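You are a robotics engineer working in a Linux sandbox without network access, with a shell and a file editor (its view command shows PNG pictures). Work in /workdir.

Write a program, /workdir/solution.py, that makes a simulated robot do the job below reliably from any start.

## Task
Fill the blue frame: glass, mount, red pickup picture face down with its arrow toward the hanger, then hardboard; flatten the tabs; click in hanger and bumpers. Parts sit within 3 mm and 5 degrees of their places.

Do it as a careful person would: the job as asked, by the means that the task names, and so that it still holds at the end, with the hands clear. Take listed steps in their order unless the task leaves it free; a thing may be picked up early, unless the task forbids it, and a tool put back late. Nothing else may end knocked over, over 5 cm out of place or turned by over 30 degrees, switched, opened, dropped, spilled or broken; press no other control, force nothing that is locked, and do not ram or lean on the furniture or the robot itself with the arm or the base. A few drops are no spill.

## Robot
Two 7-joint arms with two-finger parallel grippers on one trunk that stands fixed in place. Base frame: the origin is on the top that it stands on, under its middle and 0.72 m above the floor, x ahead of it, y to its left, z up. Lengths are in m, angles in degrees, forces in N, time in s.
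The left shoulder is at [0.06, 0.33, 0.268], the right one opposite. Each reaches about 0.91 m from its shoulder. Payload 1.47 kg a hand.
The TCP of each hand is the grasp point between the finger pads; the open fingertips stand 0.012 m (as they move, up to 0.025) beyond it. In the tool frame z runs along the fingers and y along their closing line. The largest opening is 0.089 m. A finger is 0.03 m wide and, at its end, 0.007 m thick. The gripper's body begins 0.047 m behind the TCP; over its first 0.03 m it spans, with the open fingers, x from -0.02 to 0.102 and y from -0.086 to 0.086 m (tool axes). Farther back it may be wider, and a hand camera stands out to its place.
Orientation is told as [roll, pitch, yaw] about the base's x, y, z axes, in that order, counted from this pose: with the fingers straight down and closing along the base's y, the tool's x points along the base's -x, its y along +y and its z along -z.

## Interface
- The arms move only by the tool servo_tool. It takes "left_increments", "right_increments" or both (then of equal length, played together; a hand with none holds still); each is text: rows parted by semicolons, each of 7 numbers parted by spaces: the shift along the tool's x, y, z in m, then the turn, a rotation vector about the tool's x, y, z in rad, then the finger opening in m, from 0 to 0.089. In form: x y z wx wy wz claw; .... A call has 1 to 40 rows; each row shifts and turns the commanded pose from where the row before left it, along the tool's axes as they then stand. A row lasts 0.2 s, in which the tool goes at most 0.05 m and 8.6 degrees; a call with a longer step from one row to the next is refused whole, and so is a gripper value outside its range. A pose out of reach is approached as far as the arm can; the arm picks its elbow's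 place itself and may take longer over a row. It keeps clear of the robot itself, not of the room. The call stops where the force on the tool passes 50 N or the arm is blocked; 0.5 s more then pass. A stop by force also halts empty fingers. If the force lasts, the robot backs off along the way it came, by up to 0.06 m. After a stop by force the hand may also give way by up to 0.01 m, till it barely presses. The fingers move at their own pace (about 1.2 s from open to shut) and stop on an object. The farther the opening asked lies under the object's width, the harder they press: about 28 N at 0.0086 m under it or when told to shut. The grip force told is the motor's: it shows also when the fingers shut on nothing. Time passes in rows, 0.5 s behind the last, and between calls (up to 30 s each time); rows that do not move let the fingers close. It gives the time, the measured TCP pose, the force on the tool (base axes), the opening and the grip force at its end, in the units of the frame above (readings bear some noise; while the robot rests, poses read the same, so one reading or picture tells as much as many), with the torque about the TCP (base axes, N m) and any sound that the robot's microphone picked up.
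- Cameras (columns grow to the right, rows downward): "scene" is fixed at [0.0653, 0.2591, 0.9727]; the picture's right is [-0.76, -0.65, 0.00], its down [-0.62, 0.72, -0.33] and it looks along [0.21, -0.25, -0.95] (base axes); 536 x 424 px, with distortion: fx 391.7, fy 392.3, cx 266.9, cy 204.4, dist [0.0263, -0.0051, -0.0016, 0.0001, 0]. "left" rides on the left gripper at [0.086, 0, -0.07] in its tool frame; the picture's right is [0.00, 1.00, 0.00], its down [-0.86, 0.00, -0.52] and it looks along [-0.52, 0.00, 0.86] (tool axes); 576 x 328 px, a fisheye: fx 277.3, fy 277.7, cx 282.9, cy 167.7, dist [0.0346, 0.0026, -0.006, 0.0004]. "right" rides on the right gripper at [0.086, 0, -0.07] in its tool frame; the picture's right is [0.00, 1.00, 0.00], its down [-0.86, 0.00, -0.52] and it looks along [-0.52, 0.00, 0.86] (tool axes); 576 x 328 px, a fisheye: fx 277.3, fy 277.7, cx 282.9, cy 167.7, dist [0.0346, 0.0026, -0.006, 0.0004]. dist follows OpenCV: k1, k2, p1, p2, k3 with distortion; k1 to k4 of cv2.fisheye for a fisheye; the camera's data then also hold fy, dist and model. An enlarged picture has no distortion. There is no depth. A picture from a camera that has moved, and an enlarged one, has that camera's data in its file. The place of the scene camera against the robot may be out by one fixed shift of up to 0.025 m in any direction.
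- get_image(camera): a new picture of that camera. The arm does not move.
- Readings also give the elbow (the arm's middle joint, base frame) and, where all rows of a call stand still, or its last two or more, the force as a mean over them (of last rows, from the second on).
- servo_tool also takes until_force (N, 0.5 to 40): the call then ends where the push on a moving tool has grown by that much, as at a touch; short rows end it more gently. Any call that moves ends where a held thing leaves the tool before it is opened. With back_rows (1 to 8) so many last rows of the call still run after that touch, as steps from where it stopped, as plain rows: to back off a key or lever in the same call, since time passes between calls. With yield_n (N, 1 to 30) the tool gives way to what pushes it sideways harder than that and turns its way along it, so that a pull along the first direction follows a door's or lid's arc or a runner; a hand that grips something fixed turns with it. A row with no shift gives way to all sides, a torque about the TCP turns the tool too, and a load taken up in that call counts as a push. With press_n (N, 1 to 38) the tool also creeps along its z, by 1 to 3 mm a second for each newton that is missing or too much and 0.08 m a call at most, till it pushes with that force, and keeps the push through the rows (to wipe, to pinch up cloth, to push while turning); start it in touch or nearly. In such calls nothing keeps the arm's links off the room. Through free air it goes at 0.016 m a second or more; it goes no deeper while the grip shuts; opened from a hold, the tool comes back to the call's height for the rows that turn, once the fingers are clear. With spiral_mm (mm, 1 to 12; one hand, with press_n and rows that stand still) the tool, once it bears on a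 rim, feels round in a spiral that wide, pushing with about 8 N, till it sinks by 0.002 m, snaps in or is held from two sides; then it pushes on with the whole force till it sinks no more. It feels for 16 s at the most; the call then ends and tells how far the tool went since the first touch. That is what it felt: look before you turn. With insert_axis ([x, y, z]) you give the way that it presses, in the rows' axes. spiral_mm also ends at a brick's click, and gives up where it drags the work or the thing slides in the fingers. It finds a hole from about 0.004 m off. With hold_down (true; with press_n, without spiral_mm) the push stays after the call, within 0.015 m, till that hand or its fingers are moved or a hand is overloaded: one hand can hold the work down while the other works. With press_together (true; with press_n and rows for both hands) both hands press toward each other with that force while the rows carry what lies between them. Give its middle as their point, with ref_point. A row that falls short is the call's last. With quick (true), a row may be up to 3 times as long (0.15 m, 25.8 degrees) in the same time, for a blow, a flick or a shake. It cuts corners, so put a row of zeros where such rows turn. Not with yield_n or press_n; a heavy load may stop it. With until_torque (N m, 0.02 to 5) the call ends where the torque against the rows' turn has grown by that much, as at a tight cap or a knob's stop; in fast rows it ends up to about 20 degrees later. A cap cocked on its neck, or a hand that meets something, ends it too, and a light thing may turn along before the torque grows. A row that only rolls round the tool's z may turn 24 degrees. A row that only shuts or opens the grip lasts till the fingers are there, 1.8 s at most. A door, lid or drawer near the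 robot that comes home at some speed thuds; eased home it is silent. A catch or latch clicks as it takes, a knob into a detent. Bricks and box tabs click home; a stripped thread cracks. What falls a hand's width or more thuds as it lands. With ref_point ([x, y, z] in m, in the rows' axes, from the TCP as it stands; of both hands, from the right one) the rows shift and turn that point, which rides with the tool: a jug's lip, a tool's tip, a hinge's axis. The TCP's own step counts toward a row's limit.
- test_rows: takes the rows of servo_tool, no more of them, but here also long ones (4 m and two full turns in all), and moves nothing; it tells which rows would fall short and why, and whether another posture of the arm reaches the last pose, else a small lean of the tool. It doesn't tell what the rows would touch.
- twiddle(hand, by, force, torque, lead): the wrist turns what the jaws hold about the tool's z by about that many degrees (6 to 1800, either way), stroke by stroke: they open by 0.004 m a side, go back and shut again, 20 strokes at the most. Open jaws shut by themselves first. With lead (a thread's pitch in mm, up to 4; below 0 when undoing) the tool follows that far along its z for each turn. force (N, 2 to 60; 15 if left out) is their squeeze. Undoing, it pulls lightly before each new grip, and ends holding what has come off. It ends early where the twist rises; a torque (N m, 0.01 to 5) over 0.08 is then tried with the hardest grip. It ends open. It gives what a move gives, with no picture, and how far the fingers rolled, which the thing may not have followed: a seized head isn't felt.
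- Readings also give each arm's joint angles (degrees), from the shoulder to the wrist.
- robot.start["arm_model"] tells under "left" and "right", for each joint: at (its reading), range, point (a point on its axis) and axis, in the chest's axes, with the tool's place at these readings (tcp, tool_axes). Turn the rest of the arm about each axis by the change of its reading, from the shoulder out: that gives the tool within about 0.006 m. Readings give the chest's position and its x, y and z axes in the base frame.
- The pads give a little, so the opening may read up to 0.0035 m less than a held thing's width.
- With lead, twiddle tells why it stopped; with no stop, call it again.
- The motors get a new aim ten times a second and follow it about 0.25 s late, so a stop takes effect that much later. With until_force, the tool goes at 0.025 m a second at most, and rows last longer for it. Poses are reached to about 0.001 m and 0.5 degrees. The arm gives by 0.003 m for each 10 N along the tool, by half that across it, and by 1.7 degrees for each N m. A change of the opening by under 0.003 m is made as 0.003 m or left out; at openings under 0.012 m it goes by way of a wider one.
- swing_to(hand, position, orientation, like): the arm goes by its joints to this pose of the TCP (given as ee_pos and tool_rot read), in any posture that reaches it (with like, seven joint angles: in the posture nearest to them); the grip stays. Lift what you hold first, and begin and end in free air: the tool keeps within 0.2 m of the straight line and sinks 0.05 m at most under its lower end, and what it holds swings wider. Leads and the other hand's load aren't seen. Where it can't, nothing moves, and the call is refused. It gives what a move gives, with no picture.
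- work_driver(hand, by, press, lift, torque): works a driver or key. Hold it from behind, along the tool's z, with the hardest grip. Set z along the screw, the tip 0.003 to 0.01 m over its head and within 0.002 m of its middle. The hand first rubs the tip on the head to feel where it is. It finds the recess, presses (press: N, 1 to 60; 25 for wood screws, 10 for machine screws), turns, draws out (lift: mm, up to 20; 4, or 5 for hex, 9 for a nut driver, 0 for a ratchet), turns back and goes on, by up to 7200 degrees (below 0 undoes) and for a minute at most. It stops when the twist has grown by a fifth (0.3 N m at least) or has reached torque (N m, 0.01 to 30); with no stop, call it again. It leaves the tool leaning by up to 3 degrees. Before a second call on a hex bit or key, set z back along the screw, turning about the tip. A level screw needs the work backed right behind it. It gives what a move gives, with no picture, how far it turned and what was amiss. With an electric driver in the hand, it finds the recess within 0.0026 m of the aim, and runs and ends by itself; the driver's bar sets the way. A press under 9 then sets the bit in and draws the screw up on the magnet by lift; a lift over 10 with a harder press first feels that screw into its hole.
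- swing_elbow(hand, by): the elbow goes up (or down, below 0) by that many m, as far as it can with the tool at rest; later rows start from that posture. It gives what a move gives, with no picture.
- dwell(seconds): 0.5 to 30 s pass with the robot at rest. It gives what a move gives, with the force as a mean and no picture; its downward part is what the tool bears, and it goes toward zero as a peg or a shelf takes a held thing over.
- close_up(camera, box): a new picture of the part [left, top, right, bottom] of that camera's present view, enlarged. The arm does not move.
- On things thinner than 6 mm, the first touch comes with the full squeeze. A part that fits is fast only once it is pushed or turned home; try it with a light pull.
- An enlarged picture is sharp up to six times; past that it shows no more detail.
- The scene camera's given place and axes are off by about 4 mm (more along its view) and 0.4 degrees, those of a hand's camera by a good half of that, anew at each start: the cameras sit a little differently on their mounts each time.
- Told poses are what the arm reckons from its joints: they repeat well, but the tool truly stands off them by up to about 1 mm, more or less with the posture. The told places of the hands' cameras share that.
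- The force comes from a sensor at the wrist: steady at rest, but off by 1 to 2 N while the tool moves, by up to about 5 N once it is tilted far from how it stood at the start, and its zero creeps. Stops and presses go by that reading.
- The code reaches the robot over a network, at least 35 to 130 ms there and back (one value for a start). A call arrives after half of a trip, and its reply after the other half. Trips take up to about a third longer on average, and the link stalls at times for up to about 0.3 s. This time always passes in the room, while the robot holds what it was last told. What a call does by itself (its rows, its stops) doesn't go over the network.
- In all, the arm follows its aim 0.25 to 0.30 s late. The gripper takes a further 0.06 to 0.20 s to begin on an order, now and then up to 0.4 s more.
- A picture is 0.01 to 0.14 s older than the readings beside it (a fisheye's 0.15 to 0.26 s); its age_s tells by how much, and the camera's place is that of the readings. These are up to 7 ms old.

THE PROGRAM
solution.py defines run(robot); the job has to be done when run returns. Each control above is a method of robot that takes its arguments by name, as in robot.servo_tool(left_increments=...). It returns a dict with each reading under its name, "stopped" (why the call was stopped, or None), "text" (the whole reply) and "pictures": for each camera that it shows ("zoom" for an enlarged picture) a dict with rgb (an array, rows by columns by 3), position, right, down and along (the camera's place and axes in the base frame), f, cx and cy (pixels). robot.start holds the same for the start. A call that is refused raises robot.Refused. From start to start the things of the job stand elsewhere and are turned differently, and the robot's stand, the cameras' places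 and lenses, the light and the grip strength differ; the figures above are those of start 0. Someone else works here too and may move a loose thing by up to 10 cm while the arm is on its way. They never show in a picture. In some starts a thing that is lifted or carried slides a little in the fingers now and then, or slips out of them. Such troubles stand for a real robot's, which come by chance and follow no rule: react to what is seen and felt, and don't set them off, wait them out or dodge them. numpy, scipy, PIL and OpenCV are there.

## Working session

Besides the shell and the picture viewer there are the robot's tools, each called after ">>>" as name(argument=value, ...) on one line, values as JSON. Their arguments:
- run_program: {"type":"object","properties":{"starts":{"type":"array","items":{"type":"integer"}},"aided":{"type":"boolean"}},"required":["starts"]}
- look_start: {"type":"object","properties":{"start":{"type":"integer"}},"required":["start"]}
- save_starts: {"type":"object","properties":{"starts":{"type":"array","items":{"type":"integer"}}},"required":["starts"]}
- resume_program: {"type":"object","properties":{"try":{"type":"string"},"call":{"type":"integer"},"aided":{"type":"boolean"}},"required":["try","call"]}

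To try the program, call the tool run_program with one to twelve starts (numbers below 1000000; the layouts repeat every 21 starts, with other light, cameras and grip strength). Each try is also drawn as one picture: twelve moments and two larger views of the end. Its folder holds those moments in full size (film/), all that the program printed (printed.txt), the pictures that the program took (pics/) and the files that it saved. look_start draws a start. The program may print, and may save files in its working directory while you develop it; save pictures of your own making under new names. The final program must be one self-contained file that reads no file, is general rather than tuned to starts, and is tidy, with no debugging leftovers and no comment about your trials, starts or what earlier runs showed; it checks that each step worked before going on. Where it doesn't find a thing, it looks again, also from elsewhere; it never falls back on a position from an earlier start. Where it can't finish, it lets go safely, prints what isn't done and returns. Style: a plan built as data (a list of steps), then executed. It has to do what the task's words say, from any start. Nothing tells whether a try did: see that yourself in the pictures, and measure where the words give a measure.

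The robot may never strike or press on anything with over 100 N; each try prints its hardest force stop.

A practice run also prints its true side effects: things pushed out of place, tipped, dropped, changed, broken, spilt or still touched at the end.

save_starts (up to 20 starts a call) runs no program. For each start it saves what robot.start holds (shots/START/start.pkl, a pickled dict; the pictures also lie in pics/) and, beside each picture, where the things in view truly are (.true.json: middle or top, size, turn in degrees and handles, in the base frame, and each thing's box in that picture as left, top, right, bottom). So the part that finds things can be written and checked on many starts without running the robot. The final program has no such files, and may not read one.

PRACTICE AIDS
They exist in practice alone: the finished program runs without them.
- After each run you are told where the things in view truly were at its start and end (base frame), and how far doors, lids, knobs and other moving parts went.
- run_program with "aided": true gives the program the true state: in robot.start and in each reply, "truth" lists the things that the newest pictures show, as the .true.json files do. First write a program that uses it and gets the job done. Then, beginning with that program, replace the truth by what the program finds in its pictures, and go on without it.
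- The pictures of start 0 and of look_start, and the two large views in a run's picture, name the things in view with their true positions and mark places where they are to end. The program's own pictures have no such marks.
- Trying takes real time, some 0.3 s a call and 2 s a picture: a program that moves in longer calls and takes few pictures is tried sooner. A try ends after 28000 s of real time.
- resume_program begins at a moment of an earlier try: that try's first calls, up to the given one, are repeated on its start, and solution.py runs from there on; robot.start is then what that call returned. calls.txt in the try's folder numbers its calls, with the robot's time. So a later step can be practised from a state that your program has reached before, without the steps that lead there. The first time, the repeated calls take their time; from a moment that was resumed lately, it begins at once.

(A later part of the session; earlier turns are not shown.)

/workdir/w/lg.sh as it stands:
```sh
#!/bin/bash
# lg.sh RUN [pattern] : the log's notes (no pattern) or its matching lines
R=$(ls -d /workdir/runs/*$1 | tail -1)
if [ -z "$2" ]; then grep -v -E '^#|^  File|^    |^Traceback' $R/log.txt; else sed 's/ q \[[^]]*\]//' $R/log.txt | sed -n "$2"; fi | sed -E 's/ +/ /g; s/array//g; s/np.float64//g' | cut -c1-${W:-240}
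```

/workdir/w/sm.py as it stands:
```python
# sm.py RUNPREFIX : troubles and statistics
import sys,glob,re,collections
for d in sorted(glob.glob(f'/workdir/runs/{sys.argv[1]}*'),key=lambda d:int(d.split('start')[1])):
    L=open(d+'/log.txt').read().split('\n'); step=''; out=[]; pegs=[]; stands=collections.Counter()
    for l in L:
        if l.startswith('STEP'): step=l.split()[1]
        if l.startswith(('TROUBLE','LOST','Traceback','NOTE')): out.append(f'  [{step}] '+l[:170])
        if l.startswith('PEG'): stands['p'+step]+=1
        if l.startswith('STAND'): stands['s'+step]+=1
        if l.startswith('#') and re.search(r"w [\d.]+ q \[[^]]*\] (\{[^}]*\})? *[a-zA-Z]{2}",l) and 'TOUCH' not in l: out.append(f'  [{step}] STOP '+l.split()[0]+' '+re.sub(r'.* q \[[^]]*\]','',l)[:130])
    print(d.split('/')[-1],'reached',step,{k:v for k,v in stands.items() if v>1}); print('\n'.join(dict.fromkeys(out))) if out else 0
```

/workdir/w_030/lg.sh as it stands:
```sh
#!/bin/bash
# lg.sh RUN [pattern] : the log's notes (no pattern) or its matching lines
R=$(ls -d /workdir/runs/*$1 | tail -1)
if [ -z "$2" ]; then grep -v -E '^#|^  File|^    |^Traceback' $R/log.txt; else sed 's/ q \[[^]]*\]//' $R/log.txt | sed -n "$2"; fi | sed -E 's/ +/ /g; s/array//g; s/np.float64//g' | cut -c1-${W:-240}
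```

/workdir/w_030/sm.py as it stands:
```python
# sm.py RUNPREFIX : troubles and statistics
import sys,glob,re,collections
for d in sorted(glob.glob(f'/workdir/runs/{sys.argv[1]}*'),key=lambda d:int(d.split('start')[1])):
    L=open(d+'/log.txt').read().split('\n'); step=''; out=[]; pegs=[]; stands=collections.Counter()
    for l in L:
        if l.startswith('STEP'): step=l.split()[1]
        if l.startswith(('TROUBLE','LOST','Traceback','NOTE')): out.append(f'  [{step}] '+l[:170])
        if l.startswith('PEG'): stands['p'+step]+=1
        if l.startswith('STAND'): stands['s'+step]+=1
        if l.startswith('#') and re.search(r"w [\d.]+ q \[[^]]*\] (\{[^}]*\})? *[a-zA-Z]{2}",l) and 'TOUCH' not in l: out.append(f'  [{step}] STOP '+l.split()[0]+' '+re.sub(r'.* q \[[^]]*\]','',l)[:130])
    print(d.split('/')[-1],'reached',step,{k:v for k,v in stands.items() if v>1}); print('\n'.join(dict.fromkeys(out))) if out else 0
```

>>> run_program(starts=[44,46,47,48,49,51,52,54,55,56,57,60], aided=true)

```text
start 44: the program ran to its end; ended at 819 s after 532 calls; force stops 0; side effects: none; picture: runs/031_start44/film.png
truly, at the start (base frame, m): blue frame middle [0.262, 0.029, 0.011], turned 111.0 degrees; glass pane middle [0.332, 0.285, 0.069], turned 90.0 degrees; window mount middle [0.294, 0.285, 0.069], turned 90.0 degrees; red pickup picture middle [0.256, 0.285, 0.069], turned 90.0 degrees; small hardboard back middle [0.218, 0.285, 0.069], turned 90.0 degrees; wall bumper middle [0.433, -0.1, 0.008], turned 128.0 degrees; wall bumper middle [0.42, -0.19, 0.008], turned 145.0 degrees; wall bumper middle [0.384, -0.212, 0.008], turned 21.0 degrees; wall bumper middle [0.361, -0.306, 0.008], turned 119.0 degrees; brass hanger middle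 [0.252, -0.34, 0.006], turned -45.0 degrees; near right steel tab middle [0.307, 0.1, 0.026], turned to 100.0 degrees (shut 0.0, open 100.0); left steel tab middle [0.296, -0.058, 0.026], turned to 100.0 degrees (shut 0.0, open 100.0); right steel tab middle [0.228, 0.115, 0.026], turned to 100.0 degrees (shut 0.0, open 100.0); far left steel tab middle [0.217, -0.042, 0.026], turned to 100.0 degrees (shut 0.0, open 100.0); far right steel tab middle [0.181, 0.051, 0.026], turned to 100.0 degrees (shut 0.0, open 100.0)
truly, at the end (base frame, m): blue frame middle [0.265, 0.03, 0.011], turned 110.0 degrees; glass pane middle [0.266, 0.029, 0.011], turned 110.0 degrees; window mount middle [0.265, 0.031, 0.013], turned 110.0 degrees; red pickup picture middle [0.266, 0.03, 0.014], turned 110.0 degrees; small hardboard back middle [0.265, 0.031, 0.016], turned 110.0 degrees; wall bumper middle [0.229, -0.091, 0.022], turned -47.0 degrees; wall bumper middle [0.159, 0.098, 0.022], turned -29.0 degrees; wall bumper middle [0.371, -0.039, 0.022], turned -153.0 degrees; wall bumper middle [0.301, 0.151, 0.022], turned -85.0 degrees; brass hanger middle [0.337, 0.057, 0.022], turned 111.0 degrees; scrap tray middle [0.29, -0.5, 0.013], turned 90.0 degrees; near right steel tab middle [0.303, 0.097, 0.019], turned to -0.0 degrees (shut 0.0, open 100.0)
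truly, parts that move: near right steel tab turns from 0 (shut) to 100 (open) degrees: 100 at the start, -0 to 100 on the way, -0 at the end; left steel tab turns from 0 (shut) to 100 (open) degrees: 100 at the start, -0 to 100 on the way, -0 at the end; right steel tab turns from 0 (shut) to 100 (open) degrees: 100 at the start, -0 to 100 on the way, -0 at the end; far left steel tab turns from 0 (shut) to 100 (open) degrees: 100 at the start, -0 to 100 on the way, -0 at the end; far right steel tab turns from 0 (shut) to 100 (open) degrees: 100 at the start, -0 to 100 on the way, -0 at the end; near left steel tab turns from 0 (shut) to 100 (open) degrees: 100 at the start, -0 to 100 on the way, -0 at the end

start 46: the program ran to its end; ended at 825 s after 537 calls; force stops 0; side effects: none; picture: runs/031_start46/film.png
truly, at the start (base frame, m): blue frame middle [0.295, 0.01, 0.011], turned 90.0 degrees; glass pane middle [0.332, 0.285, 0.069], turned 90.0 degrees; window mount middle [0.294, 0.285, 0.069], turned 90.0 degrees; red pickup picture middle [0.256, 0.285, 0.069], turned 90.0 degrees; small hardboard back middle [0.218, 0.285, 0.069], turned 90.0 degrees; wall bumper middle [0.389, -0.174, 0.008], turned -91.0 degrees; wall bumper middle [0.146, -0.228, 0.008], turned 132.0 degrees; wall bumper middle [0.194, -0.208, 0.008], turned -108.0 degrees; wall bumper middle [0.187, -0.254, 0.008], turned 74.0 degrees; brass hanger middle [0.178, -0.151, 0.006], turned 9.0 degrees; left steel tab middle [0.295, -0.083, 0.026], turned to 100.0 degrees (shut 0.0, open 100.0); right steel tab middle [0.295, 0.103, 0.026], turned to 100.0 degrees (shut 0.0, open 100.0); far left steel tab middle [0.227, -0.04, 0.026], turned to 100.0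 degrees (shut 0.0, open 100.0); far right steel tab middle [0.227, 0.06, 0.026], turned to 100.0 degrees (shut 0.0, open 100.0)
truly, at the end (base frame, m): blue frame middle [0.3, 0.011, 0.011], turned 90.0 degrees; glass pane middle [0.301, 0.011, 0.011], turned 90.0 degrees; window mount middle [0.3, 0.01, 0.013], turned 90.0 degrees; red pickup picture middle [0.3, 0.012, 0.014], turned 90.0 degrees; small hardboard back middle [0.3, 0.011, 0.016], turned 90.0 degrees; wall bumper middle [0.224, -0.09, 0.022], turned 85.0 degrees; wall bumper middle [0.376, -0.09, 0.022], turned 117.0 degrees; wall bumper middle [0.224, 0.112, 0.022], turned -93.0 degrees; wall bumper middle [0.376, 0.112, 0.022], turned 89.0 degrees; brass hanger middle [0.377, 0.011, 0.022], turned 90.0 degrees; scrap tray middle [0.29, -0.5, 0.013], turned 90.0 degrees
truly, parts that move: left steel tab turns from 0 (shut) to 100 (open) degrees: 100 at the start, -0 to 100 on the way, -0 at the end; right steel tab turns from 0 (shut) to 100 (open) degrees: 100 at the start, -0 to 100 on the way, -0 at the end; far left steel tab turns from 0 (shut) to 100 (open) degrees: 100 at the start, -0 to 100 on the way, -0 at the end; far right steel tab turns from 0 (shut) to 100 (open) degrees: 100 at the start, -0 to 100 on the way, -0 at the end; near left steel tab turns from 0 (shut) to 100 (open) degrees: 100 at the start, -0 to 100 on the way, -0 at the end; near right steel tab turns from 0 (shut) to 100 (open) degrees: 100 at the start, -0 to 100 on the way, -0 at the end

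start 47: the program ran to its end; ended at 802 s after 525 calls; force stops 0; side effects: none; picture: runs/031_start47/film.png
truly, at the start (base frame, m): blue frame middle [0.265, 0.025, 0.011], turned -179.0 degrees; glass pane middle [0.332, 0.285, 0.069], turned 90.0 degrees; window mount middle [0.294, 0.285, 0.069], turned 90.0 degrees; red pickup picture middle [0.256, 0.285, 0.069], turned 90.0 degrees; small hardboard back middle [0.218, 0.285, 0.069], turned 90.0 degrees; wall bumper middle [0.417, 0.054, 0.008], turned -155.0 degrees; wall bumper middle [0.306, -0.314, 0.008], turned 97.0 degrees; wall bumper middle [0.42, -0.028, 0.008], turned -13.0 degrees; wall bumper middle [0.389, -0.173, 0.008], turned -114.0 degrees; brass hanger middle [0.255, -0.325, 0.006], turned -58.0 degrees; far left steel tab middle [0.316, -0.042, 0.026], turned to 100.0 degrees (shut 0.0, open 100.0); far right steel tab middle [0.216, -0.043, 0.026], turned to 100.0 degrees (shut 0.0, open 100.0); near left steel tab middle [0.315, 0.094, 0.026], turned to 100.0 degrees (shut 0.0, open 100.0); near right steel tab middle [0.215, 0.092, 0.026], turned to 100.0 degrees (shut 0.0, open 100.0); right steel tab middle [0.173, 0.024, 0.026], turned to 100.0 degrees (shut 0.0, open 100.0); scrap tray middle [0.29, -0.5, 0.013], turned 90.0 degrees
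truly, at the end (base frame, m): blue frame middle [0.272, 0.025, 0.011], turned -179.0 degrees; glass pane middle [0.271, 0.026, 0.011], turned 1.0 degrees; window mount middle [0.271, 0.025, 0.013], turned 1.0 degrees; red pickup picture middle [0.272, 0.025, 0.014], turned -179.0 degrees; small hardboard back middle [0.271, 0.026, 0.016], turned -179.0 degrees; wall bumper middle [0.171, -0.052, 0.022], turned 26.0 degrees; wall bumper middle [0.372, 0.103, 0.022], turned -113.0 degrees; wall bumper middle [0.373, -0.049, 0.022], turned 167.0 degrees; wall bumper middle [0.17, 0.1, 0.022], turned 67.0 degrees; brass hanger middle [0.271, 0.102, 0.022], turned -179.0 degrees; scrap tray middle [0.29, -0.5, 0.013], turned 90.0 degrees; near left steel tab middle [0.321, 0.085, 0.019], turned to -0.0 degrees (shut 0.0, open 100.0)
truly, parts that move: far left steel tab turns from 0 (shut) to 100 (open) degrees: 100 at the start, -0 to 100 on the way, -0 at the end; far right steel tab turns from 0 (shut) to 100 (open) degrees: 100 at the start, -0 to 100 on the way, -0 at the end; near left steel tab turns from 0 (shut) to 100 (open) degrees: 100 at the start, -0 to 100 on the way, -0 at the end; near right steel tab turns from 0 (shut) to 100 (open) degrees: 100 at the start, -0 to 100 on the way, -0 at the end; right steel tab turns from 0 (shut) to 100 (open) degrees: 100 at the start, -0 to 100 on the way, -0 at the end; left steel tab turns from 0 (shut) to 100 (open) degrees: 100 at the start, -0 to 100 on the way, -0 at the end

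start 48: the program ran to its end; ended at 169 s after 87 calls; force stops 0; side effects: none; picture: runs/031_start48/film.png
truly, at the start (base frame, m): blue frame middle [0.295, 0.01, 0.011], turned 90.0 degrees; glass pane middle [0.332, 0.285, 0.069], turned 90.0 degrees; window mount middle [0.294, 0.285, 0.069], turned 90.0 degrees; red pickup picture middle [0.256, 0.285, 0.069], turned 90.0 degrees; small hardboard back middle [0.218, 0.285, 0.069], turned 90.0 degrees; wall bumper middle [0.166, -0.153, 0.008], turned -147.0 degrees; wall bumper middle [0.433, -0.024, 0.008], turned 64.0 degrees; wall bumper middle [0.336, -0.334, 0.008], turned 132.0 degrees; wall bumper middle [0.157, -0.104, 0.008], turned 4.0 degrees; brass hanger middle [0.131, 0.0, 0.006], turned -109.0 degrees; left steel tab middle [0.295, -0.083, 0.026], turned to 100.0 degrees (shut 0.0, open 100.0); far left steel tab middle [0.227, -0.04, 0.026], turned to 100.0 degrees (shut 0.0, open 100.0); right steel tab middle [0.295, 0.103, 0.026], turned to 100.0 degrees (shut 0.0, open 100.0); far right steel tab middle [0.227, 0.06, 0.026], turned to 100.0 degrees (shut 0.0, open 100.0)
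truly, at the end (base frame, m): blue frame middle [0.295, 0.01, 0.011], turned 90.0 degrees; glass pane middle [0.296, 0.011, 0.016], turned 90.0 degrees; window mount middle [0.294, 0.285, 0.069], turned 90.0 degrees; red pickup picture middle [0.256, 0.285, 0.069], turned 90.0 degrees; small hardboard back middle [0.218, 0.285, 0.069], turned 90.0 degrees; wall bumper middle [0.166, -0.153, 0.008], turned -147.0 degrees; wall bumper middle [0.433, -0.024, 0.008], turned 64.0 degrees; wall bumper middle [0.336, -0.334, 0.008], turned 132.0 degrees; wall bumper middle [0.157, -0.104, 0.008], turned 4.0 degrees; brass hanger middle [0.131, 0.0, 0.006], turned -109.0 degrees; near left steel tab middle [0.363, -0.04, 0.026], turned to 100.0 degrees (shut 0.0, open 100.0); near right steel tab middle [0.363, 0.06, 0.026], turned to 100.0 degrees (shut 0.0, open 100.0); left steel tab middle [0.295, -0.083, 0.026], turned to 100.0 degrees (shut 0.0, open 100.0); right steel tab middle [0.295, 0.103, 0.026], turned to 100.0 degrees (shut 0.0, open 100.0); far left steel tab middle [0.227, -0.04, 0.026], turned to 100.0 degrees (shut 0.0, open 100.0); far right steel tab middle [0.227, 0.06, 0.026], turned to 100.0 degrees (shut 0.0, open 100.0)
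truly, parts that move: left steel tab turns from 0 (shut) to 100 (open) degrees: 100 at the start, 100 to 100 on the way, 100 at the end; far left steel tab turns from 0 (shut) to 100 (open) degrees: 100 at the start, 100 to 100 on the way, 100 at the end; right steel tab turns from 0 (shut) to 100 (open) degrees: 100 at the start, 100 to 100 on the way, 100 at the end; far right steel tab turns from 0 (shut) to 100 (open) degrees: 100 at the start, 100 to 100 on the way, 100 at the end; near right steel tab turns from 0 (shut) to 100 (open) degrees: 100 at the start, 100 to 100 on the way, 100 at the end; near left steel tab turns from 0 (shut) to 100 (open) degrees: 100 at the start, 100 to 100 on the way, 100 at the end
FAILED lay in the glass the glass has been lost

start 49: the program ran to its end; ended at 147 s after 83 calls; force stops 0; side effects: none; picture: runs/031_start49/film.png
truly, at the start (base frame, m): blue frame middle [0.253, 0.03, 0.011], turned 92.0 degrees; glass pane middle [0.332, 0.285, 0.069], turned 90.0 degrees; window mount middle [0.294, 0.285, 0.069], turned 90.0 degrees; red pickup picture middle [0.256, 0.285, 0.069], turned 90.0 degrees; small hardboard back middle [0.218, 0.285, 0.069], turned 90.0 degrees; wall bumper middle [0.388, -0.196, 0.008], turned 74.0 degrees; wall bumper middle [0.388, 0.002, 0.01], turned -68.0 degrees; wall bumper middle [0.435, 0.18, 0.008], turned 107.0 degrees; wall bumper middle [0.423, 0.024, 0.008], turned -17.0 degrees; brass hanger middle [0.372, -0.303, 0.006], turned -53.0 degrees; left steel tab middle [0.256, -0.062, 0.026], turned to 100.0 degrees (shut 0.0, open 100.0); right steel tab middle [0.25, 0.123, 0.026], turned to 100.0 degrees (shut 0.0, open 100.0); far left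 steel tab middle [0.187, -0.022, 0.026], turned to 100.0 degrees (shut 0.0, open 100.0); far right steel tab middle [0.183, 0.078, 0.026], turned to 100.0 degrees (shut 0.0, open 100.0)
truly, at the end (base frame, m): blue frame middle [0.253, 0.03, 0.011], turned 92.0 degrees; glass pane middle [0.252, 0.031, 0.011], turned 92.0 degrees; window mount middle [0.294, 0.285, 0.069], turned 90.0 degrees; red pickup picture middle [0.256, 0.285, 0.069], turned 90.0 degrees; small hardboard back middle [0.218, 0.285, 0.069], turned 90.0 degrees; wall bumper middle [0.388, -0.196, 0.008], turned 74.0 degrees; wall bumper middle [0.388, 0.002, 0.01], turned -68.0 degrees; wall bumper middle [0.435, 0.18, 0.008], turned 107.0 degrees; wall bumper middle [0.423, 0.024, 0.008], turned -17.0 degrees; brass hanger middle [0.372, -0.303, 0.006], turned -53.0 degrees; near right steel tab middle [0.319, 0.083, 0.026], turned to 100.0 degrees (shut 0.0, open 100.0); near left steel tab middle [0.322, -0.017, 0.026], turned to 100.0 degrees (shut 0.0, open 100.0); right steel tab middle [0.249, 0.123, 0.026], turned to 100.0 degrees (shut 0.0, open 100.0); left steel tab middle [0.256, -0.062, 0.026], turned to 100.0 degrees (shut 0.0, open 100.0); far right steel tab middle [0.183, 0.078, 0.026], turned to 100.0 degrees (shut 0.0, open 100.0); far left steel tab middle [0.187, -0.022, 0.026], turned to 100.0 degrees (shut 0.0, open 100.0)
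truly, parts that move: left steel tab turns from 0 (shut) to 100 (open) degrees: 100 at the start, 100 to 100 on the way, 100 at the end; right steel tab turns from 0 (shut) to 100 (open) degrees: 100 at the start, 100 to 100 on the way, 100 at the end; far left steel tab turns from 0 (shut) to 100 (open) degrees: 100 at the start, 100 to 100 on the way, 100 at the end; far right steel tab turns from 0 (shut) to 100 (open) degrees: 100 at the start, 100 to 100 on the way, 100 at the end; near right steel tab turns from 0 (shut) to 100 (open) degrees: 100 at the start, 100 to 100 on the way, 100 at the end; near left steel tab turns from 0 (shut) to 100 (open) degrees: 100 at the start, 100 to 100 on the way, 100 at the end
FAILED lay in the glass the glass has been lost

start 51: the program ran to its end; ended at 166 s after 89 calls; force stops 0; side effects: none; picture: runs/031_start51/film.png
truly, at the start (base frame, m): blue frame middle [0.323, 0.05, 0.011], turned -88.0 degrees; glass pane middle [0.332, 0.285, 0.069], turned 90.0 degrees; window mount middle [0.294, 0.285, 0.069], turned 90.0 degrees; red pickup picture middle [0.256, 0.285, 0.069], turned 90.0 degrees; small hardboard back middle [0.218, 0.285, 0.069], turned 90.0 degrees; wall bumper middle [0.231, -0.098, 0.01], turned -132.0 degrees; wall bumper middle [0.283, -0.292, 0.008], turned 58.0 degrees; wall bumper middle [0.396, -0.227, 0.008], turned 28.0 degrees; wall bumper middle [0.155, -0.057, 0.008], turned 102.0 degrees; brass hanger middle [0.396, -0.176, 0.006], turned -116.0 degrees; right steel tab middle [0.326, -0.043, 0.026], turned to 100.0 degrees (shut 0.0, open 100.0); near right steel tab middle [0.257, -0.003, 0.026], turned to 100.0 degrees (shut 0.0, open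 100.0); left steel tab middle [0.319, 0.142, 0.026], turned to 100.0 degrees (shut 0.0, open 100.0); near left steel tab middle [0.253, 0.097, 0.026], turned to 100.0 degrees (shut 0.0, open 100.0)
truly, at the end (base frame, m): blue frame middle [0.323, 0.05, 0.011], turned -88.0 degrees; glass pane middle [0.321, 0.05, 0.016], turned -88.0 degrees; window mount middle [0.294, 0.285, 0.069], turned 90.0 degrees; red pickup picture middle [0.256, 0.285, 0.069], turned 90.0 degrees; small hardboard back middle [0.218, 0.285, 0.069], turned 90.0 degrees; wall bumper middle [0.231, -0.098, 0.01], turned -132.0 degrees; wall bumper middle [0.283, -0.292, 0.008], turned 58.0 degrees; wall bumper middle [0.396, -0.227, 0.008], turned 28.0 degrees; wall bumper middle [0.155, -0.057, 0.008], turned 102.0 degrees; brass hanger middle [0.396, -0.176, 0.006], turned -116.0 degrees; near left steel tab middle [0.253, 0.097, 0.026], turned to 100.0 degrees (shut 0.0, open 100.0); near right steel tab middle [0.257, -0.003, 0.026], turned to 100.0 degrees (shut 0.0, open 100.0); left steel tab middle [0.319, 0.142, 0.026], turned to 100.0 degrees (shut 0.0, open 100.0); right steel tab middle [0.326, -0.043, 0.026], turned to 100.0 degrees (shut 0.0, open 100.0); far left steel tab middle [0.389, 0.102, 0.026], turned to 100.0 degrees (shut 0.0, open 100.0); far right steel tab middle [0.392, 0.002, 0.026], turned to 100.0 degrees (shut 0.0, open 100.0)
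truly, parts that move: right steel tab turns from 0 (shut) to 100 (open) degrees: 100 at the start, 100 to 100 on the way, 100 at the end; near right steel tab turns from 0 (shut) to 100 (open) degrees: 100 at the start, 100 to 100 on the way, 100 at the end; left steel tab turns from 0 (shut) to 100 (open) degrees: 100 at the start, 100 to 100 on the way, 100 at the end; near left steel tab turns from 0 (shut) to 100 (open) degrees: 100 at the start, 100 to 100 on the way, 100 at the end; far right steel tab turns from 0 (shut) to 100 (open) degrees: 100 at the start, 100 to 100 on the way, 100 at the end; far left steel tab turns from 0 (shut) to 100 (open) degrees: 100 at the start, 100 to 100 on the way, 100 at the end
FAILED lay in the glass the glass has been lost

start 52: the program ran to its end; ended at 150 s after 78 calls; force stops 0; side effects: none; picture: runs/031_start52/film.png
truly, at the start (base frame, m): blue frame middle [0.296, 0.061, 0.011], turned 168.0 degrees; glass pane middle [0.332, 0.285, 0.069], turned 90.0 degrees; window mount middle [0.294, 0.285, 0.069], turned 90.0 degrees; red pickup picture middle [0.256, 0.285, 0.069], turned 90.0 degrees; small hardboard back middle [0.218, 0.285, 0.069], turned 90.0 degrees; wall bumper middle [0.421, -0.176, 0.008], turned 139.0 degrees; wall bumper middle [0.147, -0.102, 0.008], turned 44.0 degrees; wall bumper middle [0.155, -0.144, 0.008], turned -110.0 degrees; wall bumper middle [0.376, -0.327, 0.008], turned 97.0 degrees; brass hanger middle [0.151, -0.242, 0.006], turned 82.0 degrees; far left steel tab middle [0.33, -0.016, 0.026], turned to 100.0 degrees (shut 0.0, open 100.0); left steel tab middle [0.386, 0.041, 0.026], turned to 100.0 degrees (shut 0.0, open 100.0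); near left steel tab middle [0.359, 0.117, 0.026], turned to 100.0 degrees (shut 0.0, open 100.0); near right steel tab middle [0.261, 0.138, 0.026], turned to 100.0 degrees (shut 0.0, open 100.0); far right steel tab middle [0.232, 0.006, 0.026], turned to 100.0 degrees (shut 0.0, open 100.0); right steel tab middle [0.205, 0.081, 0.026], turned to 100.0 degrees (shut 0.0, open 100.0)
truly, at the end (base frame, m): blue frame middle [0.296, 0.061, 0.011], turned 168.0 degrees; glass pane middle [0.296, 0.062, 0.011], turned 168.0 degrees; window mount middle [0.297, 0.291, 0.069], turned 90.0 degrees; red pickup picture middle [0.256, 0.285, 0.069], turned 90.0 degrees; small hardboard back middle [0.218, 0.285, 0.069], turned 90.0 degrees; wall bumper middle [0.421, -0.176, 0.008], turned 139.0 degrees; wall bumper middle [0.147, -0.102, 0.008], turned 44.0 degrees; wall bumper middle [0.155, -0.144, 0.008], turned -110.0 degrees; wall bumper middle [0.376, -0.327, 0.008], turned 97.0 degrees; brass hanger middle [0.151, -0.242, 0.006], turned 82.0 degrees; near left steel tab middle [0.359, 0.117, 0.026], turned to 100.0 degrees (shut 0.0, open 100.0); near right steel tab middle [0.262, 0.138, 0.026], turned to 100.0 degrees (shut 0.0, open 100.0); left steel tab middle [0.386, 0.041, 0.026], turned to 100.0 degrees (shut 0.0, open 100.0); right steel tab middle [0.205, 0.081, 0.026], turned to 100.0 degrees (shut 0.0, open 100.0); far left steel tab middle [0.33, -0.016, 0.026], turned to 100.0 degrees (shut 0.0, open 100.0); far right steel tab middle [0.232, 0.006, 0.026], turned to 100.0 degrees (shut 0.0, open 100.0)
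truly, parts that move: far left steel tab turns from 0 (shut) to 100 (open) degrees: 100 at the start, 100 to 100 on the way, 100 at the end; left steel tab turns from 0 (shut) to 100 (open) degrees: 100 at the start, 100 to 100 on the way, 100 at the end; near left steel tab turns from 0 (shut) to 100 (open) degrees: 100 at the start, 100 to 100 on the way, 100 at the end; near right steel tab turns from 0 (shut) to 100 (open) degrees: 100 at the start, 100 to 100 on the way, 100 at the end; far right steel tab turns from 0 (shut) to 100 (open) degrees: 100 at the start, 100 to 100 on the way, 100 at the end; right steel tab turns from 0 (shut) to 100 (open) degrees: 100 at the start, 100 to 100 on the way, 100 at the end
FAILED lay in the glass the glass has been lost

start 54: the program ran to its end; ended at 792 s after 527 calls; force stops 0; side effects: none; picture: runs/031_start54/film.png
truly, at the start (base frame, m): blue frame middle [0.295, 0.083, 0.011], turned 0.0 degrees; glass pane middle [0.332, 0.285, 0.069], turned 90.0 degrees; window mount middle [0.294, 0.285, 0.069], turned 90.0 degrees; red pickup picture middle [0.256, 0.285, 0.069], turned 90.0 degrees; small hardboard back middle [0.218, 0.285, 0.069], turned 90.0 degrees; wall bumper middle [0.13, 0.026, 0.008], turned -102.0 degrees; wall bumper middle [0.308, -0.325, 0.008], turned 93.0 degrees; wall bumper middle [0.14, -0.012, 0.008], turned 52.0 degrees; wall bumper middle [0.192, -0.217, 0.008], turned 1.0 degrees; brass hanger middle [0.372, -0.173, 0.006], turned 149.0 degrees; far right steel tab middle [0.345, 0.151, 0.026], turned to 100.0 degrees (shut 0.0, open 100.0); far left steel tab middle [0.245, 0.151, 0.026], turned to 100.0 degrees (shut 0.0, open 100.0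); left steel tab middle [0.203, 0.083, 0.026], turned to 100.0 degrees (shut 0.0, open 100.0); near left steel tab middle [0.246, 0.015, 0.026], turned to 100.0 degrees (shut 0.0, open 100.0)
truly, at the end (base frame, m): blue frame middle [0.302, 0.084, 0.011], turned -1.0 degrees; glass pane middle [0.302, 0.083, 0.011], turned -1.0 degrees; window mount middle [0.302, 0.084, 0.013], turned -1.0 degrees; red pickup picture middle [0.302, 0.084, 0.014], turned -1.0 degrees; small hardboard back middle [0.301, 0.084, 0.016], turned -1.0 degrees; wall bumper middle [0.404, 0.158, 0.022], turned 17.0 degrees; wall bumper middle [0.202, 0.161, 0.022], turned -117.0 degrees; wall bumper middle [0.2, 0.009, 0.022], turned -174.0 degrees; wall bumper middle [0.402, 0.006, 0.022], turned 0.0 degrees; brass hanger middle [0.301, 0.007, 0.022], turned 179.0 degrees; scrap tray middle [0.29, -0.5, 0.013], turned 90.0 degrees; far right steel tab middle [0.353, 0.142, 0.019], turned to -0.0 degrees (shut 0.0, open 100.0); right steel tab middle [0.386, 0.083, 0.019], turned to -0.0 degrees (shut 0.0, open 100.0)
truly, parts that move: far right steel tab turns from 0 (shut) to 100 (open) degrees: 100 at the start, -0 to 100 on the way, -0 at the end; far left steel tab turns from 0 (shut) to 100 (open) degrees: 100 at the start, -0 to 100 on the way, -0 at the end; left steel tab turns from 0 (shut) to 100 (open) degrees: 100 at the start, -0 to 100 on the way, -0 at the end; near left steel tab turns from 0 (shut) to 100 (open) degrees: 100 at the start, -0 to 100 on the way, -0 at the end; near right steel tab turns from 0 (shut) to 100 (open) degrees: 100 at the start, -0 to 100 on the way, -0 at the end; right steel tab turns from 0 (shut) to 100 (open) degrees: 100 at the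 start, -0 to 100 on the way, -0 at the end

start 55: the program ran to its end; ended at 904 s after 590 calls; force stops 0; side effects: none; picture: runs/031_start55/film.png
truly, at the start (base frame, m): blue frame middle [0.287, 0.002, 0.011], turned 136.0 degrees; glass pane middle [0.332, 0.285, 0.069], turned 90.0 degrees; window mount middle [0.294, 0.285, 0.069], turned 90.0 degrees; red pickup picture middle [0.256, 0.285, 0.069], turned 90.0 degrees; small hardboard back middle [0.218, 0.285, 0.069], turned 90.0 degrees; wall bumper middle [0.399, -0.201, 0.008], turned -52.0 degrees; wall bumper middle [0.266, -0.328, 0.008], turned -168.0 degrees; wall bumper middle [0.229, -0.322, 0.008], turned -172.0 degrees; wall bumper middle [0.378, -0.303, 0.008], turned 126.0 degrees; brass hanger middle [0.39, -0.266, 0.006], turned -179.0 degrees; near right steel tab middle [0.298, 0.086, 0.026], turned to 100.0 degrees (shut 0.0, open 100.0); left steel tab middle [0.354, -0.062, 0.026], turned to 100.0 degrees (shut 0.0, open 100.0); far left steel tab middle [0.276, -0.082, 0.026], turned to 100.0 degrees (shut 0.0, open 100.0); right steel tab middle [0.22, 0.066, 0.026], turned to 100.0 degrees (shut 0.0, open 100.0); far right steel tab middle [0.204, -0.012, 0.026], turned to 100.0 degrees (shut 0.0, open 100.0)
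truly, at the end (base frame, m): blue frame middle [0.292, 0.001, 0.011], turned 137.0 degrees; glass pane middle [0.293, 0.0, 0.011], turned 137.0 degrees; window mount middle [0.292, 0.001, 0.013], turned 137.0 degrees; red pickup picture middle [0.291, 0.002, 0.014], turned 137.0 degrees; small hardboard back middle [0.291, 0.001, 0.016], turned 137.0 degrees; wall bumper middle [0.314, -0.123, 0.022], turned 130.0 degrees; wall bumper middle [0.418, -0.012, 0.022], turned -77.0 degrees; wall bumper middle [0.27, 0.126, 0.022], turned -140.0 degrees; wall bumper middle [0.167, 0.015, 0.022], turned -82.0 degrees; brass hanger middle [0.345, 0.057, 0.022], turned 137.0 degrees; scrap tray middle [0.29, -0.5, 0.013], turned 90.0 degrees
truly, parts that move: near right steel tab turns from 0 (shut) to 100 (open) degrees: 100 at the start, -0 to 100 on the way, -0 at the end; left steel tab turns from 0 (shut) to 100 (open) degrees: 100 at the start, -0 to 100 on the way, -0 at the end; far left steel tab turns from 0 (shut) to 100 (open) degrees: 100 at the start, -0 to 100 on the way, -0 at the end; right steel tab turns from 0 (shut) to 100 (open) degrees: 100 at the start, -0 to 100 on the way, -0 at the end; far right steel tab turns from 0 (shut) to 100 (open) degrees: 100 at the start, -0 to 100 on the way, -0 at the end; near left steel tab turns from 0 (shut) to 100 (open) degrees: 100 at the start, -0 to 100 on the way, -0 at the end

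start 56: the program ran to its end; ended at 843 s after 536 calls; force stops 0; side effects: none; picture: runs/031_start56/film.png
truly, at the start (base frame, m): blue frame middle [0.229, 0.003, 0.011], turned 96.0 degrees; glass pane middle [0.332, 0.285, 0.069], turned 90.0 degrees; window mount middle [0.294, 0.285, 0.069], turned 90.0 degrees; red pickup picture middle [0.256, 0.285, 0.069], turned 90.0 degrees; small hardboard back middle [0.218, 0.285, 0.069], turned 90.0 degrees; wall bumper middle [0.322, -0.144, 0.008], turned 71.0 degrees; wall bumper middle [0.37, -0.3, 0.008], turned -80.0 degrees; wall bumper middle [0.147, -0.204, 0.008], turned -91.0 degrees; wall bumper middle [0.238, -0.314, 0.008], turned -70.0 degrees; brass hanger middle [0.39, -0.173, 0.006], turned 73.0 degrees; left steel tab middle [0.239, -0.09, 0.026], turned to 100.0 degrees (shut 0.0, open 100.0); right steel tab middle [0.218, 0.095, 0.026], turned to 100.0 degrees (shut 0.0, open 100.0); far left steel tab middle [0.167, -0.055, 0.026], turned to 100.0 degrees (shut 0.0, open 100.0); far right steel tab middle [0.156, 0.045, 0.026], turned to 100.0 degrees (shut 0.0, open 100.0); scrap tray middle [0.29, -0.5, 0.013], turned 90.0 degrees
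truly, at the end (base frame, m): blue frame middle [0.233, 0.004, 0.011], turned 97.0 degrees; glass pane middle [0.234, 0.004, 0.011], turned 96.0 degrees; window mount middle [0.233, 0.003, 0.013], turned 96.0 degrees; red pickup picture middle [0.233, 0.004, 0.014], turned 96.0 degrees; small hardboard back middle [0.233, 0.004, 0.016], turned 97.0 degrees; wall bumper middle [0.146, 0.095, 0.022], turned -102.0 degrees; wall bumper middle [0.169, -0.105, 0.022], turned 68.0 degrees; wall bumper middle [0.297, 0.113, 0.022], turned -129.0 degrees; wall bumper middle [0.32, -0.088, 0.022], turned -18.0 degrees; brass hanger middle [0.31, 0.012, 0.022], turned 97.0 degrees; scrap tray middle [0.29, -0.5, 0.013], turned 90.0 degrees
truly, parts that move: left steel tab turns from 0 (shut) to 100 (open) degrees: 100 at the start, -0 to 100 on the way, -0 at the end; right steel tab turns from 0 (shut) to 100 (open) degrees: 100 at the start, -0 to 100 on the way, -0 at the end; far left steel tab turns from 0 (shut) to 100 (open) degrees: 100 at the start, -0 to 100 on the way, -0 at the end; far right steel tab turns from 0 (shut) to 100 (open) degrees: 100 at the start, -0 to 100 on the way, -0 at the end; near right steel tab turns from 0 (shut) to 100 (open) degrees: 100 at the start, -0 to 100 on the way, -0 at the end; near left steel tab turns from 0 (shut) to 100 (open) degrees: 100 at the start, -0 to 100 on the way, -0 at the end

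start 57: the program ran to its end; ended at 1292 s after 776 calls; force stops 0; side effects: none; picture: runs/031_start57/film.png
truly, at the start (base frame, m): blue frame middle [0.317, -0.013, 0.011], turned -80.0 degrees; glass pane middle [0.332, 0.285, 0.069], turned 90.0 degrees; window mount middle [0.294, 0.285, 0.069], turned 90.0 degrees; red pickup picture middle [0.256, 0.285, 0.069], turned 90.0 degrees; small hardboard back middle [0.218, 0.285, 0.069], turned 90.0 degrees; wall bumper middle [0.116, -0.016, 0.008], turned -143.0 degrees; wall bumper middle [0.134, -0.058, 0.008], turned 18.0 degrees; wall bumper middle [0.349, -0.271, 0.008], turned 133.0 degrees; wall bumper middle [0.183, -0.102, 0.008], turned 99.0 degrees; brass hanger middle [0.395, -0.189, 0.006], turned -116.0 degrees; right steel tab middle [0.333, -0.105, 0.026], turned to 100.0 degrees (shut 0.0, open 100.0); left steel tab middle [0.301, 0.078, 0.026], turned to 100.0 degrees (shut 0.0, open 100.0); near right steel tab middle [0.259, -0.075, 0.026], turned to 100.0 degrees (shut 0.0, open 100.0); near left steel tab middle [0.241, 0.024, 0.026], turned to 100.0 degrees (shut 0.0, open 100.0)
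truly, at the end (base frame, m): blue frame middle [0.322, -0.014, 0.011], turned -79.0 degrees; glass pane middle [0.321, -0.013, 0.011], turned 101.0 degrees; window mount middle [0.321, -0.014, 0.013], turned 101.0 degrees; red pickup picture middle [0.322, -0.013, 0.014], turned -79.0 degrees; small hardboard back middle [0.32, -0.013, 0.016], turned 101.0 degrees; wall bumper middle [0.415, -0.099, 0.022], turned -13.0 degrees; wall bumper middle [0.266, -0.127, 0.022], turned 179.0 degrees; wall bumper middle [0.349, -0.271, 0.008], turned 133.0 degrees; wall bumper middle [0.228, 0.071, 0.022], turned -86.0 degrees; brass hanger middle [0.246, -0.028, 0.022], turned 101.0 degrees; right steel tab middle [0.337, -0.096, 0.019], turned to -0.0 degrees (shut 0.0, open 100.0); far right steel tab middle [0.389, -0.052, 0.019], turned to -0.0 degrees (shut 0.0, open 100.0); scrap tray middle [0.29, -0.5, 0.013], turned 90.0 degrees; near left steel tab middle [0.254, 0.024, 0.019], turned to -0.0 degrees (shut 0.0, open 100.0); far left steel tab middle [0.37, 0.046, 0.019], turned to -0.0 degrees (shut 0.0, open 100.0); left steel tab middle [0.306, 0.069, 0.019], turned to -0.0 degrees (shut 0.0, open 100.0)
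truly, parts that move: right steel tab turns from 0 (shut) to 100 (open) degrees: 100 at the start, -0 to 100 on the way, -0 at the end; left steel tab turns from 0 (shut) to 100 (open) degrees: 100 at the start, -0 to 100 on the way, -0 at the end; near right steel tab turns from 0 (shut) to 100 (open) degrees: 100 at the start, -0 to 100 on the way, -0 at the end; near left steel tab turns from 0 (shut) to 100 (open) degrees: 100 at the start, -0 to 100 on the way, -0 at the end; far left steel tab turns from 0 (shut) to 100 (open) degrees: 100 at the start, -0 to 100 on the way, -0 at the end; far right steel tab turns from 0 (shut) to 100 (open) degrees: 100 at the start, -0 to 100 on the way, -0 at the end
FAILED click in the bumper 4 the bumper is out of the fingers' reach

start 60: the program ran to its end; ended at 807 s after 524 calls; force stops 0; side effects: none; picture: runs/031_start60/film.png
truly, at the start (base frame, m): blue frame middle [0.289, 0.059, 0.011], turned -91.0 degrees; glass pane middle [0.332, 0.285, 0.069], turned 90.0 degrees; window mount middle [0.294, 0.285, 0.069], turned 90.0 degrees; red pickup picture middle [0.256, 0.285, 0.069], turned 90.0 degrees; small hardboard back middle [0.218, 0.285, 0.069], turned 90.0 degrees; wall bumper middle [0.299, -0.304, 0.008], turned -19.0 degrees; wall bumper middle [0.434, -0.079, 0.008], turned 81.0 degrees; wall bumper middle [0.13, -0.142, 0.008], turned 79.0 degrees; wall bumper middle [0.095, 0.0, 0.008], turned 28.0 degrees; brass hanger middle [0.405, -0.19, 0.006], turned -179.0 degrees; right steel tab middle [0.287, -0.034, 0.026], turned to 100.0 degrees (shut 0.0, open 100.0); near right steel tab middle [0.22, 0.011, 0.026], turned to 100.0 degrees (shut 0.0, open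 100.0); left steel tab middle [0.292, 0.152, 0.026], turned to 100.0 degrees (shut 0.0, open 100.0); near left steel tab middle [0.223, 0.111, 0.026], turned to 100.0 degrees (shut 0.0, open 100.0)
truly, at the end (base frame, m): blue frame middle [0.296, 0.062, 0.011], turned -93.0 degrees; glass pane middle [0.297, 0.061, 0.011], turned -93.0 degrees; window mount middle [0.296, 0.062, 0.013], turned -92.0 degrees; red pickup picture middle [0.296, 0.061, 0.014], turned -92.0 degrees; small hardboard back middle [0.295, 0.061, 0.016], turned -93.0 degrees; wall bumper middle [0.368, -0.043, 0.022], turned 159.0 degrees; wall bumper middle [0.377, 0.159, 0.022], turned -101.0 degrees; wall bumper middle [0.216, -0.036, 0.022], turned 91.0 degrees; wall bumper middle [0.225, 0.166, 0.022], turned 57.0 degrees; brass hanger middle [0.22, 0.065, 0.022], turned -93.0 degrees; scrap tray middle [0.29, -0.5, 0.013], turned 90.0 degrees; left steel tab middle [0.3, 0.145, 0.019], turned to -0.0 degrees (shut 0.0, open 100.0); far left steel tab middle [0.358, 0.109, 0.019], turned to -0.0 degrees (shut 0.0, open 100.0)
truly, parts that move: right steel tab turns from 0 (shut) to 100 (open) degrees: 100 at the start, -0 to 100 on the way, -0 at the end; near right steel tab turns from 0 (shut) to 100 (open) degrees: 100 at the start, -0 to 100 on the way, -0 at the end; left steel tab turns from 0 (shut) to 100 (open) degrees: 100 at the start, -0 to 100 on the way, -0 at the end; near left steel tab turns from 0 (shut) to 100 (open) degrees: 100 at the start, -0 to 100 on the way, -0 at the end; far left steel tab turns from 0 (shut) to 100 (open) degrees: 100 at the start, -0 to 100 on the way, -0 at the end; far right steel tab turns from 0 (shut) to 100 (open) degrees: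 100 at the start, -0 to 100 on the way, -0 at the end
```

```bash
cd /workdir; python w/sm.py 031 | cut -c1-170; for s in 48 49 51 52; do w/lg.sh 031_start$s | grep -E "INHAND|STAND|RISE|RACKED"; done
```

```text
031_start44 reached 15 {'p11': 3}
031_start46 reached 15 {}
031_start47 reached 15 {'p10': 3}
031_start48 reached 5 {}
  [5] TROUBLE the glass does not lie flat in the recess call 79 ['lay_sheet', 'require']
  [5] TROUBLE the glass has been lost call 81 ['lay_sheet', 'fetch_sheet', 'require']
  [5] TROUBLE the glass has been lost call 83 ['lay_sheet', 'fetch_sheet', 'require']
  [5] TROUBLE the glass has been lost call 85 ['lay_sheet', 'fetch_sheet', 'require']
  [5] TROUBLE the glass has been lost call 87 ['lay_sheet', 'fetch_sheet', 'require']
031_start49 reached 5 {}
  [5] TROUBLE the left hand finds no free way call 75 ['lay_sheet', 'rise', 'approach']
  [5] TROUBLE the glass has been lost call 77 ['lay_sheet', 'fetch_sheet', 'require']
  [5] TROUBLE the glass has been lost call 79 ['lay_sheet', 'fetch_sheet', 'require']
  [5] TROUBLE the glass has been lost call 81 ['lay_sheet', 'fetch_sheet', 'require']
  [5] TROUBLE the glass has been lost call 83 ['lay_sheet', 'fetch_sheet', 'require']
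031_start51 reached 5 {}
  [5] TROUBLE the glass does not lie flat in the recess call 81 ['lay_sheet', 'require']
  [5] TROUBLE the glass has been lost call 83 ['lay_sheet', 'fetch_sheet', 'require']
  [5] TROUBLE the glass has been lost call 85 ['lay_sheet', 'fetch_sheet', 'require']
  [5] TROUBLE the glass has been lost call 87 ['lay_sheet', 'fetch_sheet', 'require']
  [5] TROUBLE the glass has been lost call 89 ['lay_sheet', 'fetch_sheet', 'require']
031_start52 reached 5 {}
  [5] TROUBLE the left hand finds no free way call 70 ['lay_sheet', 'rise', 'approach']
  [5] TROUBLE the glass has been lost call 72 ['lay_sheet', 'fetch_sheet', 'require']
  [5] TROUBLE the glass has been lost call 74 ['lay_sheet', 'fetch_sheet', 'require']
  [5] TROUBLE the glass has been lost call 76 ['lay_sheet', 'fetch_sheet', 'require']
  [5] TROUBLE the glass has been lost call 78 ['lay_sheet', 'fetch_sheet', 'require']
031_start54 reached 15 {'s6': 3}
031_start55 reached 15 {'s7': 3, 's8': 3}
031_start56 reached 15 {}
031_start57 reached 14 {}
  [14] TROUBLE the bumper is out of the fingers' reach call 508 ['click_in', 'fetch_part', 'pick_part']
  [14] TROUBLE the bumper is out of the fingers' reach call 575 ['click_in', 'fetch_part', 'pick_part']
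  [14] TROUBLE the bumper is out of the fingers' reach call 642 ['click_in', 'fetch_part', 'pick_part']
  [14] TROUBLE the bumper is out of the fingers' reach call 709 ['click_in', 'fetch_part', 'pick_part']
  [14] TROUBLE the bumper is out of the fingers' reach call 776 ['click_in', 'fetch_part', 'pick_part']
031_start60 reached 15 {}
RACKED glass 0.6740840717520691 [ 0. -0.46 0. 0. 0. 0. ]
INHAND glass 0.56 [ 0.34 0.3 0.36 0. -0.02 0. ] [ 0.44 -0.28 0. 0. 0. 0.09]
STAND glass (1, 30, 30) True -0.20870533898237342
RISE glass 8.9
RACKED glass 0.7186788431299072 [ 0. 0.03 0. 0. 0. -0. ]
INHAND glass 0.68 [-0.27 -0.09 0.73 -0.1 0.06 0.05] [ 0.28 0.28 0. 0. 0. -0.06]
STAND glass (1, 30, 30) True 0.9379020100770963
RACKED glass 0.8330879126390297 [ 0. -0. 0. 0. 0. 0.]
INHAND glass 0.69 [ 0.83 -0.14 -0.11 0. 0.57 -0. ] [ 0.54 0.34 0. -0. -0. 0.11]
STAND glass (1, 30, 30) True -0.6873557587936674
RISE glass 8.1
RACKED glass 0.6613739279704182 [0. 0. 0. 0. 0. 0.]
INHAND glass 0.63 [ 0.36 0.2 -0.39 -0. 0.3 0.09] [ 0.22 -0.52 0. -0. 0. 0.14]
STAND glass (1, 30, 30) True 0.4904344716477882
```

```bash
cd /workdir; ls runs/031_start48/film; W=150 w/lg.sh 031_start48 '/^INHAND/,/^RISE/p'; W=150 w/lg.sh 031_start51 '/^INHAND/,/^RISE/p' | sed -n '4,14p'
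```

```text
00_0s.png
01_7s.png
02_23s.png
03_35s.png
04_49s.png
05_65s.png
06_93s.png
07_107s.png
08_120s.png
09_138s.png
10_155s.png
11_169s.png
INHAND glass 0.56 [ 0.34 0.3 0.36 0. -0.02 0. ] [ 0.44 -0.28 0. 0. 0. 0.09]
#63 128 se l [305.3 9.9 172.5] [30 0 90] F [-0.3 -0.1 -1.2] w 1.9 
#64 129 se l [299.5 9.8 143.4] [30 0 90] F [-0.3 -0.1 -1. ] w 1.9 
#65 130 se l [299.7 10. 143.7] [30 0 90] F [-0.2 0. -1.1] w 1.9 
#66 133 se l [300. 10.6 127.3] [30 0 90] F [-0.1 0.2 -0.4] w 1.9 {'until_force': 2} TOUCH 
STAND glass (1, 30, 30) True -0.20870533898237342
#67 134 se l [300. 10.6 127.2] [30 0 90] F [ 0. -0.1 -0.4] w 28.1 
#68 138 se l [358.6 10.3 56. ] [30 0 90] F [-0.4 0.1 -0.7] w 28.1 
#69 140 se l [370.6 10.3 55.8] [30 0 90] F [-0.2 0.1 0. ] w 28.1 
#70 141 se l [370.1 10. 106.2] [30 0 90] F [-0.3 0.1 -0.2] w 28.1 
#71 142 se l [370.2 9.7 106.2] [30 0 90] F [-0.1 0. -0.1] w 0.0 
#72 147 sw l [374.8 9.7 74.7] [ 0 0 -90] F [-0.1 0.1 0.1] w 0.0 
#74 149 se l [375. 9.9 56.2] [ 0 0 -90] F [-0.1 -0.1 0.2] w 0.0 
#75 151 se l [374.7 9.8 44.5] [ 0 0 -90] F [ 0.2 -0.1 0.4] w 0.0 {'until_force': 2.5} TOUCH 
#76 152 se l [374.3 10.2 74.7] [ 0 0 -90] F [0. 0.1 0. ] w 0.0 
#77 153 se l [346.5 9.8 56.3] [ 0 0 -90] F [-0.2 0. 0.3] w 0.0 
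#78 155 se l [346.4 9.8 45.8] [ 0 0 -90] F [-0.3 0.3 1. ] w 0.0 {'until_force': 2.5} TOUCH 
#79 156 se l [346.7 10.5 74. ] [ 0 0 -90] F [-0.2 -0.1 0.2] w 0.0 
RISE glass 8.9
#65 129 se l [317.8 48.6 143.6] [-30 0 92] F [-0.2 0.4 -2. ] w 2.0 
#66 130 se l [318.8 49.9 144.3] [-30 0 92] F [-0.6 0.6 -1.5] w 2.0 
#67 131 se l [317.5 49.7 143.7] [-30 0 92] F [-0.5 0.5 -1.8] w 2.0 
#68 134 se l [317.6 49.5 126.9] [-30 0 92] F [-0.6 0.2 -1. ] w 2.0 {'until_force': 2} TOUCH 
STAND glass (1, 30, 30) True -0.6873557587936674
#69 135 se l [317.5 49.6 126.8] [-30 0 92] F [-0.6 0.6 -0.7] w 28.0 
#70 138 se l [259.8 46.8 55.2] [-30 -1 93] F [-0.5 0.3 -1.1] w 28.0 
#71 140 se l [248.3 46.8 55.3] [-30 -1 93] F [-0.4 0.3 -0.9] w 28.0 
#72 141 se l [248.3 46.8 105.7] [-30 -1 93] F [-0.9 0.3 -0.6] w 28.0 
#73 143 se l [248.5 46.3 105.4] [-30 -1 93] F [-0.4 0.5 -0.5] w 0.0 
#74 145 sw l [245.2 47. 75. ] [ 0 0 92] F [-0.1 0. 0.2] w 0.0 
```

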